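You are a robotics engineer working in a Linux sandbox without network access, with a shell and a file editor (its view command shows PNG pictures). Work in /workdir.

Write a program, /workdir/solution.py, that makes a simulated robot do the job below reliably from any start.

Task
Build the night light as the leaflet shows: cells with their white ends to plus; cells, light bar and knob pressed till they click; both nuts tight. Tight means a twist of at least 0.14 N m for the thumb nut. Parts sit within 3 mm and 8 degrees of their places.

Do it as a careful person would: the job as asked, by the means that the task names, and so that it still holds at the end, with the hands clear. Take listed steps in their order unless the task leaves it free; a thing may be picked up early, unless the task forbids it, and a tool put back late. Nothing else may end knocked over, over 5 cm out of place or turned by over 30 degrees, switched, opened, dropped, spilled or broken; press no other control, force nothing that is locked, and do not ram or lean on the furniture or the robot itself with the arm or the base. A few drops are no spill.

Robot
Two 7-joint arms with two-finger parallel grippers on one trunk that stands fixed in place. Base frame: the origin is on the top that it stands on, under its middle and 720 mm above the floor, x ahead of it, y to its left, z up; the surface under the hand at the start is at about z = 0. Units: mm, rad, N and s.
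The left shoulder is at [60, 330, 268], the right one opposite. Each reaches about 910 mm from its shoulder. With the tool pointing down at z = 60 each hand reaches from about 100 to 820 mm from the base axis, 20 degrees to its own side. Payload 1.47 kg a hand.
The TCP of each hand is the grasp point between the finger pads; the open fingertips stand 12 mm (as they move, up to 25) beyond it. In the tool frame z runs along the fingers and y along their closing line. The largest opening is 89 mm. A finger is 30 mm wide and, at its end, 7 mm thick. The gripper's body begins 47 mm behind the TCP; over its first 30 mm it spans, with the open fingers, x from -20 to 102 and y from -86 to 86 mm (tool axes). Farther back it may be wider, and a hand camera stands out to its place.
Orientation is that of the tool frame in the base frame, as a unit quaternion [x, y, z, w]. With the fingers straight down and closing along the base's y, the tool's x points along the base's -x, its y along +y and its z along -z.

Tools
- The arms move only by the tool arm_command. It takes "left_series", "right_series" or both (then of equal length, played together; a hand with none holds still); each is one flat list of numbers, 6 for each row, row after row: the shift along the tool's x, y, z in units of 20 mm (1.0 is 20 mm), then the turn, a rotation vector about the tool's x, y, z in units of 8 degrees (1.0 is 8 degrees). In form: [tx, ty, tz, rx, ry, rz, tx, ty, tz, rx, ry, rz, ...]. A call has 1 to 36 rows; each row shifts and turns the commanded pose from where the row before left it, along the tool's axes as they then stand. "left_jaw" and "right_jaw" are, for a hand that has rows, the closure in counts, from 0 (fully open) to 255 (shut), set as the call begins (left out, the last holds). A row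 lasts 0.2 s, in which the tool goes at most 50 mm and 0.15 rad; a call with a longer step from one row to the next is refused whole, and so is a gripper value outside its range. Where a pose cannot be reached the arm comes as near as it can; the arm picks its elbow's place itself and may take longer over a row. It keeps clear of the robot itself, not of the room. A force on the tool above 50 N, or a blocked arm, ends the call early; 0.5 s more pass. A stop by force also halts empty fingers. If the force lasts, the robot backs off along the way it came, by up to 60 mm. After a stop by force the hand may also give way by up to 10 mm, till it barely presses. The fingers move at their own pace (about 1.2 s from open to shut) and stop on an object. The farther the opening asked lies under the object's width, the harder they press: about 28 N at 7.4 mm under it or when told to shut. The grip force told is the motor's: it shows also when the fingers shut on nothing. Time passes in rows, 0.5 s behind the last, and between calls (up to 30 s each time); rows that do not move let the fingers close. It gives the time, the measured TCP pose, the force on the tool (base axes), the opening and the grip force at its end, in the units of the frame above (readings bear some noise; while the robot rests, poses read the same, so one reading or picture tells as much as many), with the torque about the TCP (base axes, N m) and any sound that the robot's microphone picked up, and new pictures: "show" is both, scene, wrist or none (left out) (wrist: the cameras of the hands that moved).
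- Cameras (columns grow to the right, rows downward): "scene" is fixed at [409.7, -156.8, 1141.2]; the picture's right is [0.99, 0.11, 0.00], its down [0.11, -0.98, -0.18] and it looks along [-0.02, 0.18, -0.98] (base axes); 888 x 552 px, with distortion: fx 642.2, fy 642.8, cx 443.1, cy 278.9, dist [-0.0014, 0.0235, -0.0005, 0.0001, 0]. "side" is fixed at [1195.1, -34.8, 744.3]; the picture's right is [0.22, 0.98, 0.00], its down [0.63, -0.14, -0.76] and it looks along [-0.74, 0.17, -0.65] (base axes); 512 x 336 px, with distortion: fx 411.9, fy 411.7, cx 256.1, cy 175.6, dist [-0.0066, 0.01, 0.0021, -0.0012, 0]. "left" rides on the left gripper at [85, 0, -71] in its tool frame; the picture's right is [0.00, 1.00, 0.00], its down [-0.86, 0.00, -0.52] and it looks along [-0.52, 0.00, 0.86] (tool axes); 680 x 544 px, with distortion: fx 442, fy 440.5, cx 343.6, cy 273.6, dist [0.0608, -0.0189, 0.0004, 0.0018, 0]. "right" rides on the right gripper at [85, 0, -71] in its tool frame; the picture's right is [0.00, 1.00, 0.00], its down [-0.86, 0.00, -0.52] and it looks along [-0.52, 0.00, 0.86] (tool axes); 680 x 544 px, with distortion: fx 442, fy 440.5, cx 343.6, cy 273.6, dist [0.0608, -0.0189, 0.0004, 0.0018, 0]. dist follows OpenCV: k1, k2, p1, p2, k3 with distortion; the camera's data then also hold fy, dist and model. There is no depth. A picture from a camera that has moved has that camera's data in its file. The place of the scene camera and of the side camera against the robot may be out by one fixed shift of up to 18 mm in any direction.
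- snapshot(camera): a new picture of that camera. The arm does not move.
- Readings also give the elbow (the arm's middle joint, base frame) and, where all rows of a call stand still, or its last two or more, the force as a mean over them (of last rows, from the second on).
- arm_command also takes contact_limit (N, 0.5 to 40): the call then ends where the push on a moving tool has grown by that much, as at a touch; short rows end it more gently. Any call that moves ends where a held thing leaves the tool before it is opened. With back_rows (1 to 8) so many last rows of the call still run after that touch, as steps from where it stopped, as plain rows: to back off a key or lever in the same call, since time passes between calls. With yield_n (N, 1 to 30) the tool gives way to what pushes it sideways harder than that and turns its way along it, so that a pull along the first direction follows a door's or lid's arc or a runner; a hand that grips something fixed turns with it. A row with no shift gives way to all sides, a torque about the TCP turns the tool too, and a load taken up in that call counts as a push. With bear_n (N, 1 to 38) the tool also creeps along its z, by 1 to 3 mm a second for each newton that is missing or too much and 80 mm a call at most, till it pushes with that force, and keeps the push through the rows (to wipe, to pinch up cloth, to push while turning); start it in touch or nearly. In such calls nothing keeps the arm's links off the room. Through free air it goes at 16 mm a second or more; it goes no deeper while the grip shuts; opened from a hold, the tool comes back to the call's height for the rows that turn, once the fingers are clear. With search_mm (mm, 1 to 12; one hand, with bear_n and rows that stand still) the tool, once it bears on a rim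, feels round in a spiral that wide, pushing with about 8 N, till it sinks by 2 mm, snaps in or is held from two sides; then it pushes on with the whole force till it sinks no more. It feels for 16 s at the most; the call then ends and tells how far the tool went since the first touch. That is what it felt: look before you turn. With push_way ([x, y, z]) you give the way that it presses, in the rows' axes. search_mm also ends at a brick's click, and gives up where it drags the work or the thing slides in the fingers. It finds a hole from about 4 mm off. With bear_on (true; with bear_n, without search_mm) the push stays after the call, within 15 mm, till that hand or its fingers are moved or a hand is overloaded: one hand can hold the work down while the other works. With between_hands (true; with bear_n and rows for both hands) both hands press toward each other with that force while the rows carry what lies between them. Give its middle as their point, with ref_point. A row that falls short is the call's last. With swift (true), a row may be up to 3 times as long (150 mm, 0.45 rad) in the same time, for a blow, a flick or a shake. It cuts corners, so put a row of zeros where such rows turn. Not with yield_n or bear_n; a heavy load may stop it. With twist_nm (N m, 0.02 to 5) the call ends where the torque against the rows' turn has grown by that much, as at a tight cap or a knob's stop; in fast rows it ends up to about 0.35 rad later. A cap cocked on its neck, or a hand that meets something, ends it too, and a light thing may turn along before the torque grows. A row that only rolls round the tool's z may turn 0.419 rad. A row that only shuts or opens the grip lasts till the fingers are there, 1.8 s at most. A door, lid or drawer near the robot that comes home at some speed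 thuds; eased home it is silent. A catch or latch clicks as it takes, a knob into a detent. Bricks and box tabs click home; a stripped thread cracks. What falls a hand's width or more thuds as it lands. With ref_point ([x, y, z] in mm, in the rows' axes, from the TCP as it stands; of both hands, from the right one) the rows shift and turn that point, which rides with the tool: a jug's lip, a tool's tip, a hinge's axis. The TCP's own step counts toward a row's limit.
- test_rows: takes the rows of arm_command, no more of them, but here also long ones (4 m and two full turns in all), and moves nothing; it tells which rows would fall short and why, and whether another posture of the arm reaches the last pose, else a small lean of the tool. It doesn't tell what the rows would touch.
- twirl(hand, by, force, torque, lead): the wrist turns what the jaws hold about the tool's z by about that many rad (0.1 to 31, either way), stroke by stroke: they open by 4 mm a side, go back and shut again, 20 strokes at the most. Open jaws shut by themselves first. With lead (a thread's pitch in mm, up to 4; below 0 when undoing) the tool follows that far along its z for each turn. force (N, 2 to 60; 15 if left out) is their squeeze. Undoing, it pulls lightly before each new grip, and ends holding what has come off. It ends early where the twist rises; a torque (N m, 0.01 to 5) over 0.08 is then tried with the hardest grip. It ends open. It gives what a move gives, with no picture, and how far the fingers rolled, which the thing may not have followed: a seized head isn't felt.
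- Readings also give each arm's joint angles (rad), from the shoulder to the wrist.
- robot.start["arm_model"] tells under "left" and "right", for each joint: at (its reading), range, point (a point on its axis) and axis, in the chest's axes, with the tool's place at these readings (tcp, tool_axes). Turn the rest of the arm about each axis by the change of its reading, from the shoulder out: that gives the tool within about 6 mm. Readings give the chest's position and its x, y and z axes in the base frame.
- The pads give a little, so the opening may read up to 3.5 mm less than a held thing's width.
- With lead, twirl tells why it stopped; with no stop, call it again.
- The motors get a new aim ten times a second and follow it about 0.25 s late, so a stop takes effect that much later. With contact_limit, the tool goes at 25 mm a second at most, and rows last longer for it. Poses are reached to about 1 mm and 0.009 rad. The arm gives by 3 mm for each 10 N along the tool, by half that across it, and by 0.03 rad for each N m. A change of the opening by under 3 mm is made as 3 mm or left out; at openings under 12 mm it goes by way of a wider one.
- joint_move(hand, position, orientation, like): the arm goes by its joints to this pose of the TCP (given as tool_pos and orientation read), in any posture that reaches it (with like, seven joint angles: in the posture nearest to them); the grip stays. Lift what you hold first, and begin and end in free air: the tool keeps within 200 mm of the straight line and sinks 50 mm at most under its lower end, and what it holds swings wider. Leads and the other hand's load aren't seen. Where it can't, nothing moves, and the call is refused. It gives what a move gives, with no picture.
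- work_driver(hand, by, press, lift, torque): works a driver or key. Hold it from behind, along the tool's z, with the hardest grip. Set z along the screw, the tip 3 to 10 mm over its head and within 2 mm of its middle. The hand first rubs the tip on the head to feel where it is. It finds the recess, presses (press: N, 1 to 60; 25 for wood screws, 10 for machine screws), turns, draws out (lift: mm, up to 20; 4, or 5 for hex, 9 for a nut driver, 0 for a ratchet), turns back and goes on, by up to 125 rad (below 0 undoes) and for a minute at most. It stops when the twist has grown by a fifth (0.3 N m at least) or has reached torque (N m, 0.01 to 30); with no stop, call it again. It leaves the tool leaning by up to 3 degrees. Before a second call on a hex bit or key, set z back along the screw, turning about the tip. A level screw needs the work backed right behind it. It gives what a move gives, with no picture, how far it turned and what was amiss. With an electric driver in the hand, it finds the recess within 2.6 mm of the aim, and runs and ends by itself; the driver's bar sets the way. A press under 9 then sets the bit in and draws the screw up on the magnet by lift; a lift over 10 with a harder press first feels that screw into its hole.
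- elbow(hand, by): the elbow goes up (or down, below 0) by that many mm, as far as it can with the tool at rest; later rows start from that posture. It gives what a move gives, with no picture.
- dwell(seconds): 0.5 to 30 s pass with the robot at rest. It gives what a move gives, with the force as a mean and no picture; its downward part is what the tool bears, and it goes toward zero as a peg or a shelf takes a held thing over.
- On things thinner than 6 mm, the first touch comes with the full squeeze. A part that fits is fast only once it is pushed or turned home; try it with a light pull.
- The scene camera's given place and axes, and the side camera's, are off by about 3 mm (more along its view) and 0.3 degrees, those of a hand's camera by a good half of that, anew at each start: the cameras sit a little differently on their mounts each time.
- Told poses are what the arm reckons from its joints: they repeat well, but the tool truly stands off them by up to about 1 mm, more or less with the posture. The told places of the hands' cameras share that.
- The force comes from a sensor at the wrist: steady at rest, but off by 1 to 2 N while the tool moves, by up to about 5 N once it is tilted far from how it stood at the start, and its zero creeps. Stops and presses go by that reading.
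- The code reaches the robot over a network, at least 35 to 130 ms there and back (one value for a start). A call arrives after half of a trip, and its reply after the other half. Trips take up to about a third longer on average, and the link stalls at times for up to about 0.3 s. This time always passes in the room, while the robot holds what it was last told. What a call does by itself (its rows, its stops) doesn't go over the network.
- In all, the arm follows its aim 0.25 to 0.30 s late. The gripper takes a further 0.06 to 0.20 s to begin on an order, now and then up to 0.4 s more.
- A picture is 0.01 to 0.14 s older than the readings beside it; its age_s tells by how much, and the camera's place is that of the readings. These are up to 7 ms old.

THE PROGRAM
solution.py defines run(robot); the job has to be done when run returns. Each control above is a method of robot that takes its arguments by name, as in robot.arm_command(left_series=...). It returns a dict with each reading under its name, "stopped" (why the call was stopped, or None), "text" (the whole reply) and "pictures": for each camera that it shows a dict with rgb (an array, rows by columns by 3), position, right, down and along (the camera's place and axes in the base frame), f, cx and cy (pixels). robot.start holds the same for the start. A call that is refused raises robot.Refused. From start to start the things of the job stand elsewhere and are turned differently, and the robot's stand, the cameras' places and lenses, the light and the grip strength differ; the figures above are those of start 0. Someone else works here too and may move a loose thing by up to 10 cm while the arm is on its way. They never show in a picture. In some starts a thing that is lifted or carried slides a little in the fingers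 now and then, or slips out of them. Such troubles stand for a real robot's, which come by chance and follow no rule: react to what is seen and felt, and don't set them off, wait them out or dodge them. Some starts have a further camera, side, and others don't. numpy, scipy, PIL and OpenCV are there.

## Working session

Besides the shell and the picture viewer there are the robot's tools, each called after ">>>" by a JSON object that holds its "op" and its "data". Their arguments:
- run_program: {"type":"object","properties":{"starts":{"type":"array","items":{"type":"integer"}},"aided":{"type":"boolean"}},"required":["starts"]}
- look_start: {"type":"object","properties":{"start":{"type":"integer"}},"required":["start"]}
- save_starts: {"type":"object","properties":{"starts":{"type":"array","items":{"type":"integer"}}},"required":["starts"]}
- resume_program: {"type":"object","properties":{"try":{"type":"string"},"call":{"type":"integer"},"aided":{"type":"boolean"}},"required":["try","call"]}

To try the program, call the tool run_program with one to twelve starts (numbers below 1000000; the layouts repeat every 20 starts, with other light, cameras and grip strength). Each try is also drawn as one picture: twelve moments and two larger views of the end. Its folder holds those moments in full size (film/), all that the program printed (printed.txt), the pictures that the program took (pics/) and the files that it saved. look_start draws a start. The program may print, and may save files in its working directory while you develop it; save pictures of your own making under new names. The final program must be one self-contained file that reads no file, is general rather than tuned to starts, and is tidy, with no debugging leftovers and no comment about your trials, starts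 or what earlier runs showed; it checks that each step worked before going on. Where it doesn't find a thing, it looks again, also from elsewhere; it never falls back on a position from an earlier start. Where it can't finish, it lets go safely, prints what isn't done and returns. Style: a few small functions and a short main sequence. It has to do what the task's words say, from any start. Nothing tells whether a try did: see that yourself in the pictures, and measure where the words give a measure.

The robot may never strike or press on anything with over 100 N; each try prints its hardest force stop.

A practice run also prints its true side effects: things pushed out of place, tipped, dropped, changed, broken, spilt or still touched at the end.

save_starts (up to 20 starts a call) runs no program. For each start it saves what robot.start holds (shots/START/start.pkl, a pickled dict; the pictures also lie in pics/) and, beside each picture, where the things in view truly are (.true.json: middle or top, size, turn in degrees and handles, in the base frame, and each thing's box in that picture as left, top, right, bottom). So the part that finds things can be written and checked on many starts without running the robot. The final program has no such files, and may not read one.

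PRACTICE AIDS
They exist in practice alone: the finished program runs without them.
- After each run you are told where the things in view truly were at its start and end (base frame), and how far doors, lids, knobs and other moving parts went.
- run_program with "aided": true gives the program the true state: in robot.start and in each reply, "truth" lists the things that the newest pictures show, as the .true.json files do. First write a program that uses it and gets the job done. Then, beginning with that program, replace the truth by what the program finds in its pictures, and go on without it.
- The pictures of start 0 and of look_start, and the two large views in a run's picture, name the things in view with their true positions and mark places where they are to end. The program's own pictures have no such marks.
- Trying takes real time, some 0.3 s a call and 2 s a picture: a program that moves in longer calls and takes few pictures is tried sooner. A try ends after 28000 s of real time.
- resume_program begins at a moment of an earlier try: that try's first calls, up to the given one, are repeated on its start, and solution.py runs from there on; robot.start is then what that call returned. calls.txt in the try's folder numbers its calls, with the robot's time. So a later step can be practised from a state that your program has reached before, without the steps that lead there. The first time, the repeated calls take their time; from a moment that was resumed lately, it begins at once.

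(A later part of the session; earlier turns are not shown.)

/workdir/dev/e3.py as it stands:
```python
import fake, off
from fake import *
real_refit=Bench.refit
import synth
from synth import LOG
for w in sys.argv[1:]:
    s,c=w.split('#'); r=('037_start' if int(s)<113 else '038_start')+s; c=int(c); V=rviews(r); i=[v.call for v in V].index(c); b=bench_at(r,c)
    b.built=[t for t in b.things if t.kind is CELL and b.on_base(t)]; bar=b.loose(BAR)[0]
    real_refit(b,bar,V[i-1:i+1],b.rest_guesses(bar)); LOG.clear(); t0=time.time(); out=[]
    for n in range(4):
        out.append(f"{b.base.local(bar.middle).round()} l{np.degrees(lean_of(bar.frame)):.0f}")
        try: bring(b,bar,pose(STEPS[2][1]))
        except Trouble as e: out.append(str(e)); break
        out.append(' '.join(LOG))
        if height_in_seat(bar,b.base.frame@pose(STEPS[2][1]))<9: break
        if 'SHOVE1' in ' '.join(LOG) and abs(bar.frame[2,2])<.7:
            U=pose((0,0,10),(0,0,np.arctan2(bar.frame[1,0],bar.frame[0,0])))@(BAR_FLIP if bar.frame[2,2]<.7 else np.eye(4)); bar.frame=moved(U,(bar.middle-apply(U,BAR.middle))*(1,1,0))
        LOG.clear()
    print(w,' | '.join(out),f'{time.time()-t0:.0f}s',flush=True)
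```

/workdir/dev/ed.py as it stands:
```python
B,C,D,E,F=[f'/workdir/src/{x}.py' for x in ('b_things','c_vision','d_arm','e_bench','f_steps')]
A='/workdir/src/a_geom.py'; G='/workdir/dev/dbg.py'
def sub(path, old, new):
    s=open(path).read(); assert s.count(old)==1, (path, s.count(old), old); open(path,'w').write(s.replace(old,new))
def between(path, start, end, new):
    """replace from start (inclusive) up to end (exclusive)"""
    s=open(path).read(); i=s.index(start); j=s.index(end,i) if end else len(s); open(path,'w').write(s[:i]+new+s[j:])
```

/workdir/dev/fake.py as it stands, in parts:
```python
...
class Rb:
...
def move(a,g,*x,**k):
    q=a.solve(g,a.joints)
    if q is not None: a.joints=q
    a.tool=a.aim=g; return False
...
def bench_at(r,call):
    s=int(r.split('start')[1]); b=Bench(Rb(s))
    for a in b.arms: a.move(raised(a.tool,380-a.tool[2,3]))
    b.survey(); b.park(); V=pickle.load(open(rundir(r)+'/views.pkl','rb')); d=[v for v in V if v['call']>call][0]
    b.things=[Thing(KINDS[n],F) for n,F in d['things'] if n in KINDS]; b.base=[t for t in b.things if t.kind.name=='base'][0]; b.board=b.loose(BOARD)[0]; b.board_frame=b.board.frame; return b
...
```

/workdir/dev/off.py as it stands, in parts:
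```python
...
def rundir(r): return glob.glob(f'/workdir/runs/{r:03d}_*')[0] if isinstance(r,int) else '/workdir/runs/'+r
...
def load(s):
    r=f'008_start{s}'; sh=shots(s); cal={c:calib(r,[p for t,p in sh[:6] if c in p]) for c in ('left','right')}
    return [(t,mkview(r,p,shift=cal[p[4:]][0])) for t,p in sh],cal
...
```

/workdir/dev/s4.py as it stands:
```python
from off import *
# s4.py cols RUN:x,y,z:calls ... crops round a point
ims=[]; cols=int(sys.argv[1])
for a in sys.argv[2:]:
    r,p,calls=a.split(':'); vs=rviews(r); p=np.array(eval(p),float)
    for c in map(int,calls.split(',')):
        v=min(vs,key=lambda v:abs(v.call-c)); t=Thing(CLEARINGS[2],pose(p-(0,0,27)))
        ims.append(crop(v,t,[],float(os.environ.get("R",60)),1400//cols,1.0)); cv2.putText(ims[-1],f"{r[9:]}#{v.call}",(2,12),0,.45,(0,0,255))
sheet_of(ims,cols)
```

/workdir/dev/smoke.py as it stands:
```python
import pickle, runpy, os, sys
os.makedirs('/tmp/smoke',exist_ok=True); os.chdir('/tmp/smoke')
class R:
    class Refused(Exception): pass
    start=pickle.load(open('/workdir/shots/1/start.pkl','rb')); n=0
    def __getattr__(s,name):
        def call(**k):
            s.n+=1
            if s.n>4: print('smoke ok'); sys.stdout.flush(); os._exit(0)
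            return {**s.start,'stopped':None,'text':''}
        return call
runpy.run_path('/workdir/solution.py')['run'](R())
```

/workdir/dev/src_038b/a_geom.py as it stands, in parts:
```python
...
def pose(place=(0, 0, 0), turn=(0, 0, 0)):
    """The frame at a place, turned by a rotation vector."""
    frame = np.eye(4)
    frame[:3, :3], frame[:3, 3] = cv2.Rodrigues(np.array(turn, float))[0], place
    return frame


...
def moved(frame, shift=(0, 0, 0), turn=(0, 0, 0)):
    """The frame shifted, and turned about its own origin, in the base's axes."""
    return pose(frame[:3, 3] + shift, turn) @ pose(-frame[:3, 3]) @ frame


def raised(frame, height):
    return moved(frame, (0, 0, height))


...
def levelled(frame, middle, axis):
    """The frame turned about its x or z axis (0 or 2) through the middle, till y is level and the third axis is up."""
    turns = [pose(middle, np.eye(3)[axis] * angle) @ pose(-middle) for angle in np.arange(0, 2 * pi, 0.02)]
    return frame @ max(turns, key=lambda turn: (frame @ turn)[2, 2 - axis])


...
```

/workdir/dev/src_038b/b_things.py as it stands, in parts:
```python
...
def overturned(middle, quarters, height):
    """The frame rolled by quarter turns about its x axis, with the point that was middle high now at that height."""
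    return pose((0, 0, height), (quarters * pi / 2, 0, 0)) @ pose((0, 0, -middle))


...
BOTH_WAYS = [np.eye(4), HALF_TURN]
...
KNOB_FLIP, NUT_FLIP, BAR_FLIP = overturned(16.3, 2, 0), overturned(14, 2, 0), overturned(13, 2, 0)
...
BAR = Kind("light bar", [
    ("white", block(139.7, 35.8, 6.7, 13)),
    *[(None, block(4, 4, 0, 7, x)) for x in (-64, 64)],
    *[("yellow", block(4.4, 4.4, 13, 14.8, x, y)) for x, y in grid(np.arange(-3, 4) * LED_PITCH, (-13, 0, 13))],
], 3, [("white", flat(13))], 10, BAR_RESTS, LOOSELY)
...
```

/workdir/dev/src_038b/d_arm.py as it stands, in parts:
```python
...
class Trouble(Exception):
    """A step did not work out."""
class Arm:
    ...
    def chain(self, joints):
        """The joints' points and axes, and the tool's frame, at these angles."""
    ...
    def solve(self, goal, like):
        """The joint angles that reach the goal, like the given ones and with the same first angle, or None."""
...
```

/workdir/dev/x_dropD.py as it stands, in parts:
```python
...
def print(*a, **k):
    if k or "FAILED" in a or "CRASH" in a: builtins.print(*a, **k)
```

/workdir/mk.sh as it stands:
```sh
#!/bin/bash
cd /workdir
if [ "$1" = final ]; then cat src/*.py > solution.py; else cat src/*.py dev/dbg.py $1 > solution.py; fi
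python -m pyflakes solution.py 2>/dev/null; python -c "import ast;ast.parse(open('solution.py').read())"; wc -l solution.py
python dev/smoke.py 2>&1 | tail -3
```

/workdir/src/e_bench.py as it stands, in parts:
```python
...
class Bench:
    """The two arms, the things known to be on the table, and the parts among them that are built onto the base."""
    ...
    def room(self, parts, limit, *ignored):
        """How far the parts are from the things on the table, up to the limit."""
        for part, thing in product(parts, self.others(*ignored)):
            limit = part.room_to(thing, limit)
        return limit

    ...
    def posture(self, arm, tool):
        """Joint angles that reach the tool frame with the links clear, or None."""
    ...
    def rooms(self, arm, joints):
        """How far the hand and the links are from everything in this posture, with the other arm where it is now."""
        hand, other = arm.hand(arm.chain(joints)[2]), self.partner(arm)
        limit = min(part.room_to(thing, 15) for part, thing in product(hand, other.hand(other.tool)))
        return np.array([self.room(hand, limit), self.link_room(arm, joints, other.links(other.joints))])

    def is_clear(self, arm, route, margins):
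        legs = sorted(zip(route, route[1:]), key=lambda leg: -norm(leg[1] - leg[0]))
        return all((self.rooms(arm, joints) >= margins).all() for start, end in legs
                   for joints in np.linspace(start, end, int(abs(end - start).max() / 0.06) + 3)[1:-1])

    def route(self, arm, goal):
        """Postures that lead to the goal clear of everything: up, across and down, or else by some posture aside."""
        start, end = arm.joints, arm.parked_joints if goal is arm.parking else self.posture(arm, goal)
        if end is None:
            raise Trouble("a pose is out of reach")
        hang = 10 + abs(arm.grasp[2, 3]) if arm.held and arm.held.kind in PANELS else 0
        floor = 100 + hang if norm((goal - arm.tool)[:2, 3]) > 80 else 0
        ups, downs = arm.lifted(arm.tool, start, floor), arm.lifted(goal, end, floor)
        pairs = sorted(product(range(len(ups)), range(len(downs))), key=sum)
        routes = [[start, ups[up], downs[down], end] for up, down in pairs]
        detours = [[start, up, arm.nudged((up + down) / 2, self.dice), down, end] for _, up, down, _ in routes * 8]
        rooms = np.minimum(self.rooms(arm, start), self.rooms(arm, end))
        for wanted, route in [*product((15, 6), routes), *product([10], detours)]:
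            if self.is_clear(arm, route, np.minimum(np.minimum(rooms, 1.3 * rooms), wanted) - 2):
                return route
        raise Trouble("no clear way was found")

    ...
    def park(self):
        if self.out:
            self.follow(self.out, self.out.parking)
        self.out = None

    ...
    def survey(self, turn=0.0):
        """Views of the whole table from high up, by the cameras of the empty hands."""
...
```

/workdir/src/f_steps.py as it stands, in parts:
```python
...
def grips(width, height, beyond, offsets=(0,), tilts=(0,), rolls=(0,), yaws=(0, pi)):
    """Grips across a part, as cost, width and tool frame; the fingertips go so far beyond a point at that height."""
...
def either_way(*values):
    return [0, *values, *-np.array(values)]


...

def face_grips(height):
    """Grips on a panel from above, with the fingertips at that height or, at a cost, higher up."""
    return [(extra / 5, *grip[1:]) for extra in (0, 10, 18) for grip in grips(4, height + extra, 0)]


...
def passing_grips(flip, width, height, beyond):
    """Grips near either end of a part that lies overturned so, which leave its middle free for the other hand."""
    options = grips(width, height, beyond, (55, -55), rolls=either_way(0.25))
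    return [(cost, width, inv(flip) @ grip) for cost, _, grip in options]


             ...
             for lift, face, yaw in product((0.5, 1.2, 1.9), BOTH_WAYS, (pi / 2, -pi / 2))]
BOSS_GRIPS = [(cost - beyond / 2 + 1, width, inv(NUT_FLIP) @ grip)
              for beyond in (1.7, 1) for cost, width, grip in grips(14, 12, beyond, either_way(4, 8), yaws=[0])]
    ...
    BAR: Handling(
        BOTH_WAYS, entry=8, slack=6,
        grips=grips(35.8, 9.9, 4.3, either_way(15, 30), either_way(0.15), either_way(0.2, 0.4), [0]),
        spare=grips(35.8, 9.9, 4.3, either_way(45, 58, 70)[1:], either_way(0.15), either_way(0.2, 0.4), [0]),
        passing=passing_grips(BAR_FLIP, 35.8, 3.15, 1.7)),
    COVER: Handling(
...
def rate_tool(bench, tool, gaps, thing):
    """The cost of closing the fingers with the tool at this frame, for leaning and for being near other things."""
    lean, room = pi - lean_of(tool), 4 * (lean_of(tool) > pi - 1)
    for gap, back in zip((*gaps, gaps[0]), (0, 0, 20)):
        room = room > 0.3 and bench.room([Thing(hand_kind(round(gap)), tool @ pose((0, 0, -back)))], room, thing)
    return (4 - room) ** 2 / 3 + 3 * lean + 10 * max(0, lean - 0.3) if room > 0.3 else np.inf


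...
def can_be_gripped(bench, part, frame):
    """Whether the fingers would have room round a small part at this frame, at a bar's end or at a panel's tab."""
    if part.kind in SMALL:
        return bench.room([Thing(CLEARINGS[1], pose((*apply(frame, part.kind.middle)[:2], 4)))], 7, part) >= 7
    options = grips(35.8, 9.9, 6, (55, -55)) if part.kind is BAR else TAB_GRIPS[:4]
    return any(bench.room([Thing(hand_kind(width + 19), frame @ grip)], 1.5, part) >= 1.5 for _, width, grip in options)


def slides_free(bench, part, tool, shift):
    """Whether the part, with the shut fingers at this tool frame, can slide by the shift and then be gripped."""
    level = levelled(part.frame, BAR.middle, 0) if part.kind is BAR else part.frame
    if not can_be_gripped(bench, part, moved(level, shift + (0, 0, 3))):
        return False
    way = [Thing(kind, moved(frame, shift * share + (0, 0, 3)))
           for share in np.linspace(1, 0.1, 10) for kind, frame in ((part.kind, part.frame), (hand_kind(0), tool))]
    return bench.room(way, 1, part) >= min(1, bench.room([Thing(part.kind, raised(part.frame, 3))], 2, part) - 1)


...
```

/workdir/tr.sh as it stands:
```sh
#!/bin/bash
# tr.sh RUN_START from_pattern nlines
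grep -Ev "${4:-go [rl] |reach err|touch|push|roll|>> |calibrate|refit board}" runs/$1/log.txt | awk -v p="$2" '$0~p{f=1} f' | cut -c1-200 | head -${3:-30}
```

```bash
cd /workdir; ./tr.sh 039_start121 "^#8[0-9] " 50 "go [rl] |reach err|roll|calibrate|refit (board|base)|push|seat|plan.*inf" | cut -c1-160; cd dev;  R=110 python s4.py 4 039_start121:454,282,28:108,110,150,152
```

```text
#81 187s    touch False l [608.6 56.2 36.6] gap 48.8 F [-0.1 0.0 -0.1] Mz 0.0
#82 189s picked light bar last look 0.89 [600.8 85.5 18.2] yaw -78.5 lean 23.2 in tool [-30.3 0.0 18.4] gap 35.6 F [-0.1 -0.2 0.1]
#88 198s !!! TROUBLE DRILL dropped light bar at [488 74 105] base [-27 32 94] 
#93 205s   refit light bar n2 0.00 [492.2 105.7 19.1] yaw -88.8 lean 1.1 | d [26.2 -1.3 -8.9] yaw 87 tilt 90
#97 213s   refit light bar n2 0.88 [464.8 107.7 28.7] yaw -146.5 lean 90.1 | d [-1.2 0.7 0.7] yaw 87 tilt 90 (5 cpu)
#101 229s    touch False l [458.0 18.3 51.1] gap 0.0 F [0.2 -0.4 0.0] Mz -0.01
#103 235s dragged shove True
#109 243s   refit light bar n2 0.81 [467.0 166.3 28.9] yaw -132.3 lean 90.1 | d [-1.0 0.3 0.9] yaw 88 tilt 90
#109 243s dragged shove False
#109 243s plan cover detour 1.3 left gap 72 grip [15.0 0.0 37.2] z [0.00 -0.00 -1.00] tool z [-0.02 0.00 -1.00]
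#115 256s    touch False l [409.9 73.4 46.5] gap 72.0 F [-0.1 -0.1 -0.1] Mz -0.01
#116 258s picked cover last look 0.90 [412.3 88.0 28.6] yaw -99.9 lean 0.7 in tool [-14.7 0.0 18.2] gap 57.5 F [-1.2 0.2 1.5]
#121 269s     >> stopped in row 12 (left hand): the force on the tool changed by as much as was asked; the commanded pose now lies on the row's line, as far alo
#121 269s    touch True l [414.4 -5.9 46.9] gap 57.5 F [-0.6 0.7 2.9] Mz -0.06
#123 272s released
#128 281s   refit light bar n2 0.91 [466.7 165.4 28.4] yaw 11.3 lean 89.9 | d [-1.3 -0.6 0.4] yaw 88 tilt 90
#132 295s    touch False l [460.5 75.3 51.6] gap 0.0 F [0.2 -0.1 0.0] Mz -0.01
#134 302s dragged shove True
#139 311s   refit light bar n2 0.83 [471.1 274.5 28.9] yaw 55.3 lean 89.8 | d [-0.9 0.5 0.9] yaw 88 tilt 90
#143 327s    touch False l [465.3 184.4 51.9] gap 0.0 F [0.0 0.0 0.2] Mz -0.01
#145 332s dragged shove True
#150 341s   refit light bar n2 0.89 [472.5 323.0 28.8] yaw 179.5 lean 90.0 | d [-1.5 1.0 0.8] yaw 88 tilt 90
#154 353s    touch False l [466.7 232.7 52.0] gap 0.0 F [0.2 -0.1 -0.1] Mz -0.02
#156 357s dragged shove True
#162 367s   refit light bar n2 0.83 [472.9 361.1 28.9] yaw 1.0 lean 90.0 | d [-1.1 0.1 0.9] yaw 89 tilt 90
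#168 380s    touch False l [473.0 450.8 51.8] gap 0.0 F [0.2 -0.1 0.1] Mz -0.02
#170 385s dragged shove True
#176 394s   refit light bar n2 0.89 [471.0 323.2 28.7] yaw 174.0 lean 90.0 | d [-1.0 0.2 0.7] yaw 88 tilt 90
#180 407s    touch False l [465.3 233.4 51.9] gap 0.0 F [0.3 -0.1 0.0] Mz -0.01
#182 412s dragged shove True
#188 421s   refit light bar n2 0.79 [471.6 362.2 29.0] yaw -3.1 lean 90.0 | d [-1.4 0.2 1.0] yaw 88 tilt 90
#195 438s    touch False l [471.6 452.3 52.3] gap 0.0 F [-0.1 0.0 -0.1] Mz -0.01
#197 443s dragged shove True
#202 452s   refit light bar n2 0.80 [469.9 323.2 29.4] yaw 110.5 lean 89.9 | d [-1.1 0.2 1.4] yaw 88 tilt 90
#207 467s    touch False l [463.8 233.5 52.4] gap 0.0 F [0.1 -0.1 -0.1] Mz -0.02
#209 471s dragged shove True
#215 481s   refit light bar n2 0.80 [470.7 362.2 28.7] yaw 14.1 lean 90.0 | d [-1.3 1.2 0.7] yaw 88 tilt 90
#222 498s    touch False l [471.8 452.5 50.3] gap 0.0 F [0.1 -0.1 0.0] Mz -0.01
#224 503s dragged shove True
#230 512s   refit light bar n2 0.90 [468.4 324.6 28.4] yaw 156.6 lean 89.9 | d [-1.6 0.6 0.4] yaw 88 tilt 90
#238 529s    touch False l [462.5 234.7 51.3] gap 0.0 F [0.0 -0.3 0.2] Mz -0.01
#240 534s dragged shove True
#246 543s   refit light bar n2 0.79 [469.7 362.9 28.9] yaw 13.2 lean 90.0 | d [-1.3 0.9 0.9] yaw 88 tilt 90
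#251 558s    touch False l [470.6 452.5 51.6] gap 0.0 F [0.0 -0.1 0.0] Mz -0.02
#253 562s dragged shove True
#259 571s   refit light bar n2 0.90 [467.3 324.9 28.3] yaw 161.0 lean 89.9 | d [-0.7 0.9 0.3] yaw 87 tilt 90
#264 584s    touch False l [460.8 234.9 51.6] gap 0.0 F [0.4 -0.1 0.0] Mz -0.01
#266 588s dragged shove True
#272 598s   refit light bar n2 0.86 [467.8 363.5 28.4] yaw 159.6 lean 89.8 | d [-1.2 0.5 0.4] yaw 88 tilt 90
#276 610s    touch False l [468.1 454.0 49.6] gap 0.0 F [0.1 0.4 0.0] Mz -0.02
```

View /workdir/v/a.png

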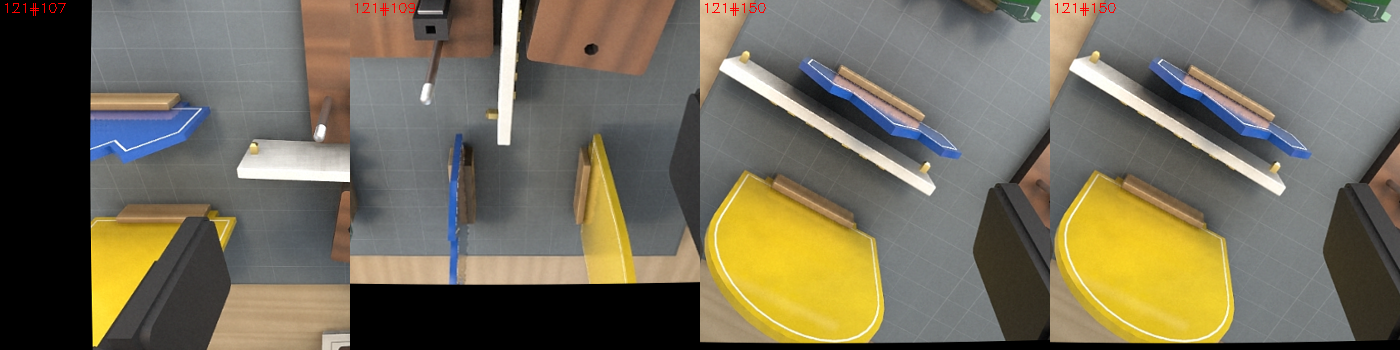

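```bash
cd /workdir/dev; cat > t2.py <<'EOF'
from fake import *
b=bench_at('039_start125',264); a=b.arms[1]; b.out=a
V=pickle.load(open(rundir('039_start125')+'/views.pkl','rb')); T=[v for v in V if v['call']>264][0]['tool']
T=moved(T,np.array([458.6,241.4,41.5])-T[:3,3])@pose((0,0,-55)); a.joints=a.solve(T,np.array([.6,.3,-.3,2.1,0,1.1,2.9])); a.tool=a.aim=T; a.gap=32
goal=[v for v in V if v['call']>281][0]['tool']; print('start rooms',b.rooms(a,a.joints).round(1))
R=b.route(a,goal); print([a.chain(q)[2][:3,3].round() for q in R])
print([round(min(b.rooms(a,q)[0] for q in np.linspace(s,e,60)),1) for s,e in zip(R,R[1:])])
EOF
python t2.py; cd ..; PYTHONPATH=dev python - <<'EOF'
from ed import *
between(E,"    def is_clear(self, arm, route, margins):","    def route(self",'''    def is_clear(self, arm, route, rooms, wanted):
        """Whether the route keeps the wanted room. The hand may have less only as it leaves and nears the two ends."""
        margins = np.minimum(np.minimum(rooms, 1.3 * rooms), wanted) - 2
        legs = [(route[:2], margins[0]), (route[-2:], margins[1])]
        legs = [(leg, (wanted - 2, margins[:, 1].min())) for leg in zip(route[1:-2], route[2:-1])] + legs
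        return all((self.rooms(arm, joints) >= margin).all() for (start, end), margin in legs
                   for joints in np.linspace(start, end, int(abs(end - start).max() * 250 / wanted) + 3)[1:-1])

''')
sub(E,"""        rooms = np.minimum(self.rooms(arm, start), self.rooms(arm, end))
""","""        rooms = np.array([self.rooms(arm, start), self.rooms(arm, end)])
""")
sub(E,"self.is_clear(arm, route, np.minimum(np.minimum(rooms, 1.3 * rooms), wanted) - 2):","self.is_clear(arm, route, rooms, wanted):")
sub(F,"zip((*gaps, gaps[0]), (0, 0, 20))","zip((*gaps, gaps[0]), (1, 1, 20))")
sub(F,"BOSS_GRIPS = [",'''EDGE_GRIPS = [grip for quarters in (1, 3) for grip in passing_grips(overturned(9.85, quarters, 17.9), 6.5, 30, 6)]
BOSS_GRIPS = [''')
sub(F,"passing=passing_grips(BAR_FLIP, 35.8, 3.15, 1.7)),","passing=passing_grips(BAR_FLIP, 35.8, 3.15, 1.7) + EDGE_GRIPS),")
sub(F,"options = grips(35.8, 9.9, 6, (55, -55)) if part.kind is BAR else","options = grips(35.8, 9.9, 6, (55, -55)) + EDGE_GRIPS if part.kind is BAR else")
sub(F,"level = levelled(part.frame, BAR.middle, 0) if part.kind is BAR else part.frame","level = levelled(part.frame, BAR.middle, 0) if part.kind is BAR and abs(part.frame[2, 2]) > 0.4 else part.frame")
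sub('/workdir/dev/e3.py',"r=('037_start' if int(s)<113 else '038_start')+s;","r=s.replace('/','_start') if '/' in s else ('037_start' if int(s)<113 else '038_start')+s;")
EOF
cd dev; python t2.py; (timeout 500 python e3.py 039/121#97 039/121#150 039/115#23 039/115#31 > /tmp/a.txt 2>&1 &); timeout 500 python e3.py 115#600 116#423 039/117#160 039/119#137 121#256; sleep 3; cat /tmp/a.txt
```

```text
start rooms [ 1.2 44.7]
[array([477., 231.,  92.]), array([477., 231., 100.]), array([497.,  42., 189.]), array([497.,  42., 189.])]
[np.float64(1.2), np.float64(-3.2), np.float64(15.0)]
start rooms [ 1.2 44.7]
[array([477., 231.,  92.]), array([477., 231., 132.]), array([497.,  42., 189.]), array([497.,  42., 189.])]
[np.float64(1.2), np.float64(14.7), np.float64(15.0)]Traceback (most recent call last):
  File "/workdir/dev/e3.py", line 7, in <module>
    s,c=w.split('#'); r=s.replace('/','_start') if '/' in s else ('037_start' if int(s)<113 else '038_start')+s; c=int(c); V=rviews(r); i=[v.call for v in V].index(c); b=bench_at(r,c)
                                                                                                                                                                          ~~~~~~~~^^^^^
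  File "/workdir/dev/fake.py", line 32, in bench_at
    b.survey(); b.park(); V=pickle.load(open(rundir(r)+'/views.pkl','rb')); d=[v for v in V if v['call']>call][0]
    ~~~~~~~~^^
  File "all", line 978, in survey
  File "all", line 966, in look_from
  File "all", line 963, in travel
  File "all", line 946, in follow
  File "all", line 943, in route
off.Trouble: no clear way was found
```

```bash
cd /workdir/dev; cat > t3.py <<'EOF'
from fake import *
import off
_r=Bench.route
def route(b,a,g):
    try: return _r(b,a,g)
    except Trouble:
        e=a.parked_joints if g is a.parking else b.posture(a,g); print(a.side,a.tool[:3,3].round(),g[:3,3].round(),b.rooms(a,a.joints).round(1),b.rooms(a,e).round(1))
        print([b.rooms(a,q).round().tolist() for q in np.linspace(a.joints,e,12)]); raise
Bench.route=route
for s in range(20):
    b=Bench(Rb(s))
    for a in b.arms: a.move(raised(a.tool,380-a.tool[2,3]))
    try: b.survey(); b.park()
    except Trouble: print('start',s)
EOF
python t3.py | head -20; cat /tmp/a.txt | tail -5
```

```text
right [ 550. -331.  380.] [ 230. -130.  430.] [-8.8 44.9] [15.  44.9]
[[-9.0, 45.0], [10.0, 45.0], [15.0, 45.0], [15.0, 45.0], [15.0, 45.0], [15.0, 45.0], [15.0, 45.0], [15.0, 45.0], [15.0, 45.0], [15.0, 45.0], [15.0, 45.0], [15.0, 45.0]]
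start 2
right [ 550. -331.  380.] [ 230. -130.  430.] [-8.8 44.9] [15. 45.]
[[-9.0, 45.0], [10.0, 45.0], [15.0, 45.0], [15.0, 45.0], [15.0, 45.0], [15.0, 45.0], [15.0, 45.0], [15.0, 45.0], [15.0, 45.0], [15.0, 45.0], [15.0, 45.0], [15.0, 45.0]]
start 3
right [ 550. -330.  380.] [ 230. -130.  430.] [-31.1  45. ] [15. 45.]
[[-31.0, 45.0], [-9.0, 45.0], [14.0, 45.0], [15.0, 45.0], [15.0, 45.0], [15.0, 45.0], [15.0, 45.0], [15.0, 45.0], [15.0, 45.0], [15.0, 45.0], [15.0, 45.0], [15.0, 45.0]]
start 4
right [ 550. -331.  380.] [ 230. -130.  430.] [-65.9  45.2] [15.  45.2]
[[-66.0, 45.0], [-37.0, 45.0], [-9.0, 45.0], [15.0, 45.0], [15.0, 45.0], [15.0, 45.0], [15.0, 45.0], [15.0, 45.0], [15.0, 45.0], [15.0, 45.0], [15.0, 45.0], [15.0, 45.0]]
start 14
right [ 550. -330.  380.] [ 230. -130.  430.] [-21.4  45. ] [15. 45.]
[[-21.0, 45.0], [-1.0, 45.0], [15.0, 45.0], [15.0, 45.0], [15.0, 45.0], [15.0, 45.0], [15.0, 45.0], [15.0, 45.0], [15.0, 45.0], [15.0, 45.0], [15.0, 45.0], [15.0, 45.0]]
start 15
right [ 550. -331.  380.] [ 230. -130.  430.] [-67.7  45. ] [15. 45.]
[[-68.0, 45.0], [-34.0, 45.0], [-2.0, 45.0], [15.0, 45.0], [15.0, 45.0], [15.0, 45.0], [15.0, 45.0], [15.0, 45.0], [15.0, 45.0], [15.0, 45.0], [15.0, 45.0], [15.0, 45.0]]
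start 17
right [ 550. -331.  380.] [ 230. -130.  430.] [-5.5 44.8] [15.  44.9]
[[-6.0, 45.0], [15.0, 45.0], [15.0, 45.0], [15.0, 45.0], [15.0, 45.0], [15.0, 45.0], [15.0, 45.0], [15.0, 45.0], [15.0, 45.0], [15.0, 45.0], [15.0, 45.0], [15.0, 45.0]]
  File "all", line 966, in look_from
  File "all", line 963, in travel
  File "all", line 946, in follow
  File "all", line 943, in route
off.Trouble: no clear way was found
```

```bash
cd /workdir; PYTHONPATH=dev python - <<'EOF'
from ed import *
between(E,"    def is_clear(self, arm, route, rooms, wanted):","    def route(self",'''    def is_clear(self, arm, route, spare, wanted):
        """Whether the route keeps the wanted room, or in its first and last leg as much as there is at its two ends."""
        first_leg, last_leg = np.minimum(spare, wanted if wanted > 0 else 6) - 2
        between = (wanted - 2, min(first_leg[1], last_leg[1]))
        legs = [*zip(route[1:-2], route[2:-1], [between] * 2), (*route[:2], first_leg), (*route[-2:], last_leg)]
        return all((self.rooms(arm, joints) >= margins).all() for start, end, margins in legs
                   for joints in np.linspace(start, end, int(abs(end - start).max() * 250 / max(wanted, 6)) + 3)[1:-1])

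''')
sub(E,"np.minimum(spare, wanted if wanted > 0 else 6) - 2","np.minimum(spare, max(wanted, 6)) - 2")
between(E,"        rooms = np.array([self.rooms(arm, start)","        raise Trouble(\"no clear way",'''        rooms = np.array([self.rooms(arm, start), self.rooms(arm, end)])
        spare = np.minimum(rooms, 1.3 * rooms)
        for wanted, route in [*product((15, 6), routes), *product([10], detours), (min(6, spare.min()), routes[-1])]:
            if self.is_clear(arm, route, spare, wanted):
                return route
''')
sub(E,"(min(6, spare.min()), routes[-1])]:","*product([spare.min()], routes[::-1])]:")
sub(E,"""        for wanted, route in [*product((15, 6), routes), *product([10], detours), *product([spare.min()], routes[::-1])]:
""","""        last_resort = product([min(6, spare.min())], routes[::-1])
        for wanted, route in [*product((15, 6), routes), *product([10], detours), *last_resort]:
""")
EOF
cd dev; python t2.py; python t3.py;  (timeout 500 python e3.py 039/121#97 039/121#150 039/115#23 039/115#31 > /tmp/a.txt 2>&1 &); timeout 500 python e3.py 115#600 116#423 039/117#160 039/119#137 121#256; sleep 3; cat /tmp/a.txt
```

```text
start rooms [ 1.2 44.7]
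[array([477., 231.,  92.]), array([477., 231., 132.]), array([497.,  42., 189.]), array([497.,  42., 189.])]
[np.float64(1.2), np.float64(14.7), np.float64(15.0)]
115#600 [-38.  65.  24.] l104 | lig:r5 lig:l0 HAND(1s) 2s
116#423 [-6. 85.  8.] l22 | lig:r7 3s
039/117#160 [25. -8. 22.] l161 | lig:r12 lig:l0 HAND(3s) 4s
039/119#137 [ 0. 70.  9.] l25 | there is no free spot 12s
121#256 [-4. -7. 21.] l30 | SHOVE1(35) | [-39.  -6.  21.] l30 | lig:l7 > | [-99. 118.   8.] l0 | lig:l4 12s
039/121#97 [31. 54. 18.] l90 | lig:r8 lig:l0 HAND(2s) 2s
039/121#150 [233.  47.  19.] l90 | lig:l5 lig:r0 HAND(2s) 3s
039/115#23 [-309.  -87.   -2.] l22 | lig:r11 > | [-149.  140.    9.] l0 | lig:r0 4s
039/115#31 [-309.  -87.   -3.] l22 | no grip was found for the light bar 6s
```

```bash
cd /workdir; PYTHONPATH=dev python - <<'EOF'
from ed import *
sub(E,"int(abs(end - start).max() * 250 / max(wanted, 6)) + 3)[1:-1])","int(abs(end - start).max() * 250 / max(wanted, 6)) + 2))")
sub(F,"def face_grips(height):",'''def bar_grips(offsets):
    """Grips across the light bar, also askew for when it rests on its pegs and an edge; shallow ones cost more."""
    return [(cost + extra, width, grip) for extra, beyond in ((0, 4.3), (3, 2.3))
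            for cost, width, grip in grips(35.8, 9.9, beyond, offsets, either_way(0.15), either_way(0.2, 0.4), [0])]


def face_grips(height):''')
between(F,"        BOTH_WAYS, entry=8, slack=6,","        passing=passing_grips(BAR_FLIP","""        BOTH_WAYS, entry=8, slack=6, grips=bar_grips(either_way(15, 30)), spare=bar_grips(either_way(45, 58, 70)[1:]),
""")
EOF
cd dev; python t2.py; python t3.py;  (timeout 500 python synth.py 9 47 53 224 4 8 12 16 > /tmp/a.txt 2>&1 &); timeout 500 python e3.py 039/115#23 039/115#31 116#423 039/119#137 121#256 117#385; timeout 300 python synth.py 20 24 28; cat /tmp/a.txt
```

```text
start rooms [ 1.2 44.7]
[array([477., 231.,  92.]), array([477., 231., 132.]), array([497.,  42., 189.]), array([497.,  42., 189.])]
[np.float64(1.2), np.float64(14.7), np.float64(15.0)]
039/115#23 [-309.  -87.   -2.] l22 | lig:r11 > | [-149.  140.    9.] l0 | lig:r0 7s
039/115#31 [-309.  -87.   -3.] l22 | lig:r12 > | [-150.  139.    9.] l0 | lig:r0 6s
116#423 [-6. 85.  8.] l22 | lig:r7 4s
039/119#137 [ 0. 70.  9.] l25 | there is no free spot 23s
121#256 [-4. -7. 21.] l30 | lig:l14 10s
117#385 [ 4. 73.  8.] l7 | SHOVE1(65) | [69. 66.  8.] l7 | lig:l5 > | [-200.  139.    8.] l0 | lig:l1 26s
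20 ok | cel:l0 cel:l0 > cel:l1 lig:l1 cov:l1 thu:l0 thu:l0 kno:l0 for:l1 mou:l3 sun:l1 | 23s
24 ok | cel:l1 > cel:l0 cel:r1 lig:l2 cov:l1 thu:l0 thu:l0 kno:l1 for:l1 mou:l3 sun:l1 | 24s
28 ok | cel:r1 cel:r0 lig:r0 cov:r0 thu:r0 thu:l1 kno:l0 for:l1 mou:l3 sun:l0 | 20s
9 ok | cel:r2 cel:r1 > cel:r1 lig:r0 cov:r0 thu:r0 thu:l1 SHOVE1 kno:l0 | 159s
```

```bash
sleep 150; cat /tmp/a.txt; cd /workdir; ./mk.sh; awk 'length>120{print FILENAME": "FNR}' src/*.py; cp -r src dev/src_040
```

```text
9 ok | cel:r2 cel:r1 > cel:r1 lig:r0 cov:r0 thu:r0 thu:l1 SHOVE1 kno:l0 | 159s
47 ok | cel:l0 > cel:l1 cel:r1 lig:r1 cov:r0 thu:r0 thu:l1 kno:l0 > kno:r4 > kno:l1 | 30s
53 ok | cel:l1 > cel:l0 cel:l4 > cel:l1 lig:l3 cov:l1 thu:l0 thu:l0 kno:l3 | 31s
224 ok | cel:r3 > cel:r0 cel:r0 lig:r3 cov:r0 thu:r0 thu:r0 kno:r13 > kno:r4 > kno:r0 for:l0 mou:l2 sun:l0 | 57s
4 ok | cel:r1 cel:r4 lig:r0 cov:r0 thu:r0 thu:l1 kno:l0 for:l1 mou:l3 sun:l0 | 28s
8 ok | cel:l0 > cel:l1 cel:l4 lig:r2 cov:r0 thu:l1 thu:l0 kno:l3 for:l1 mou:l3 sun:l1 | 29s
1776 solution.py
smoke ok
```

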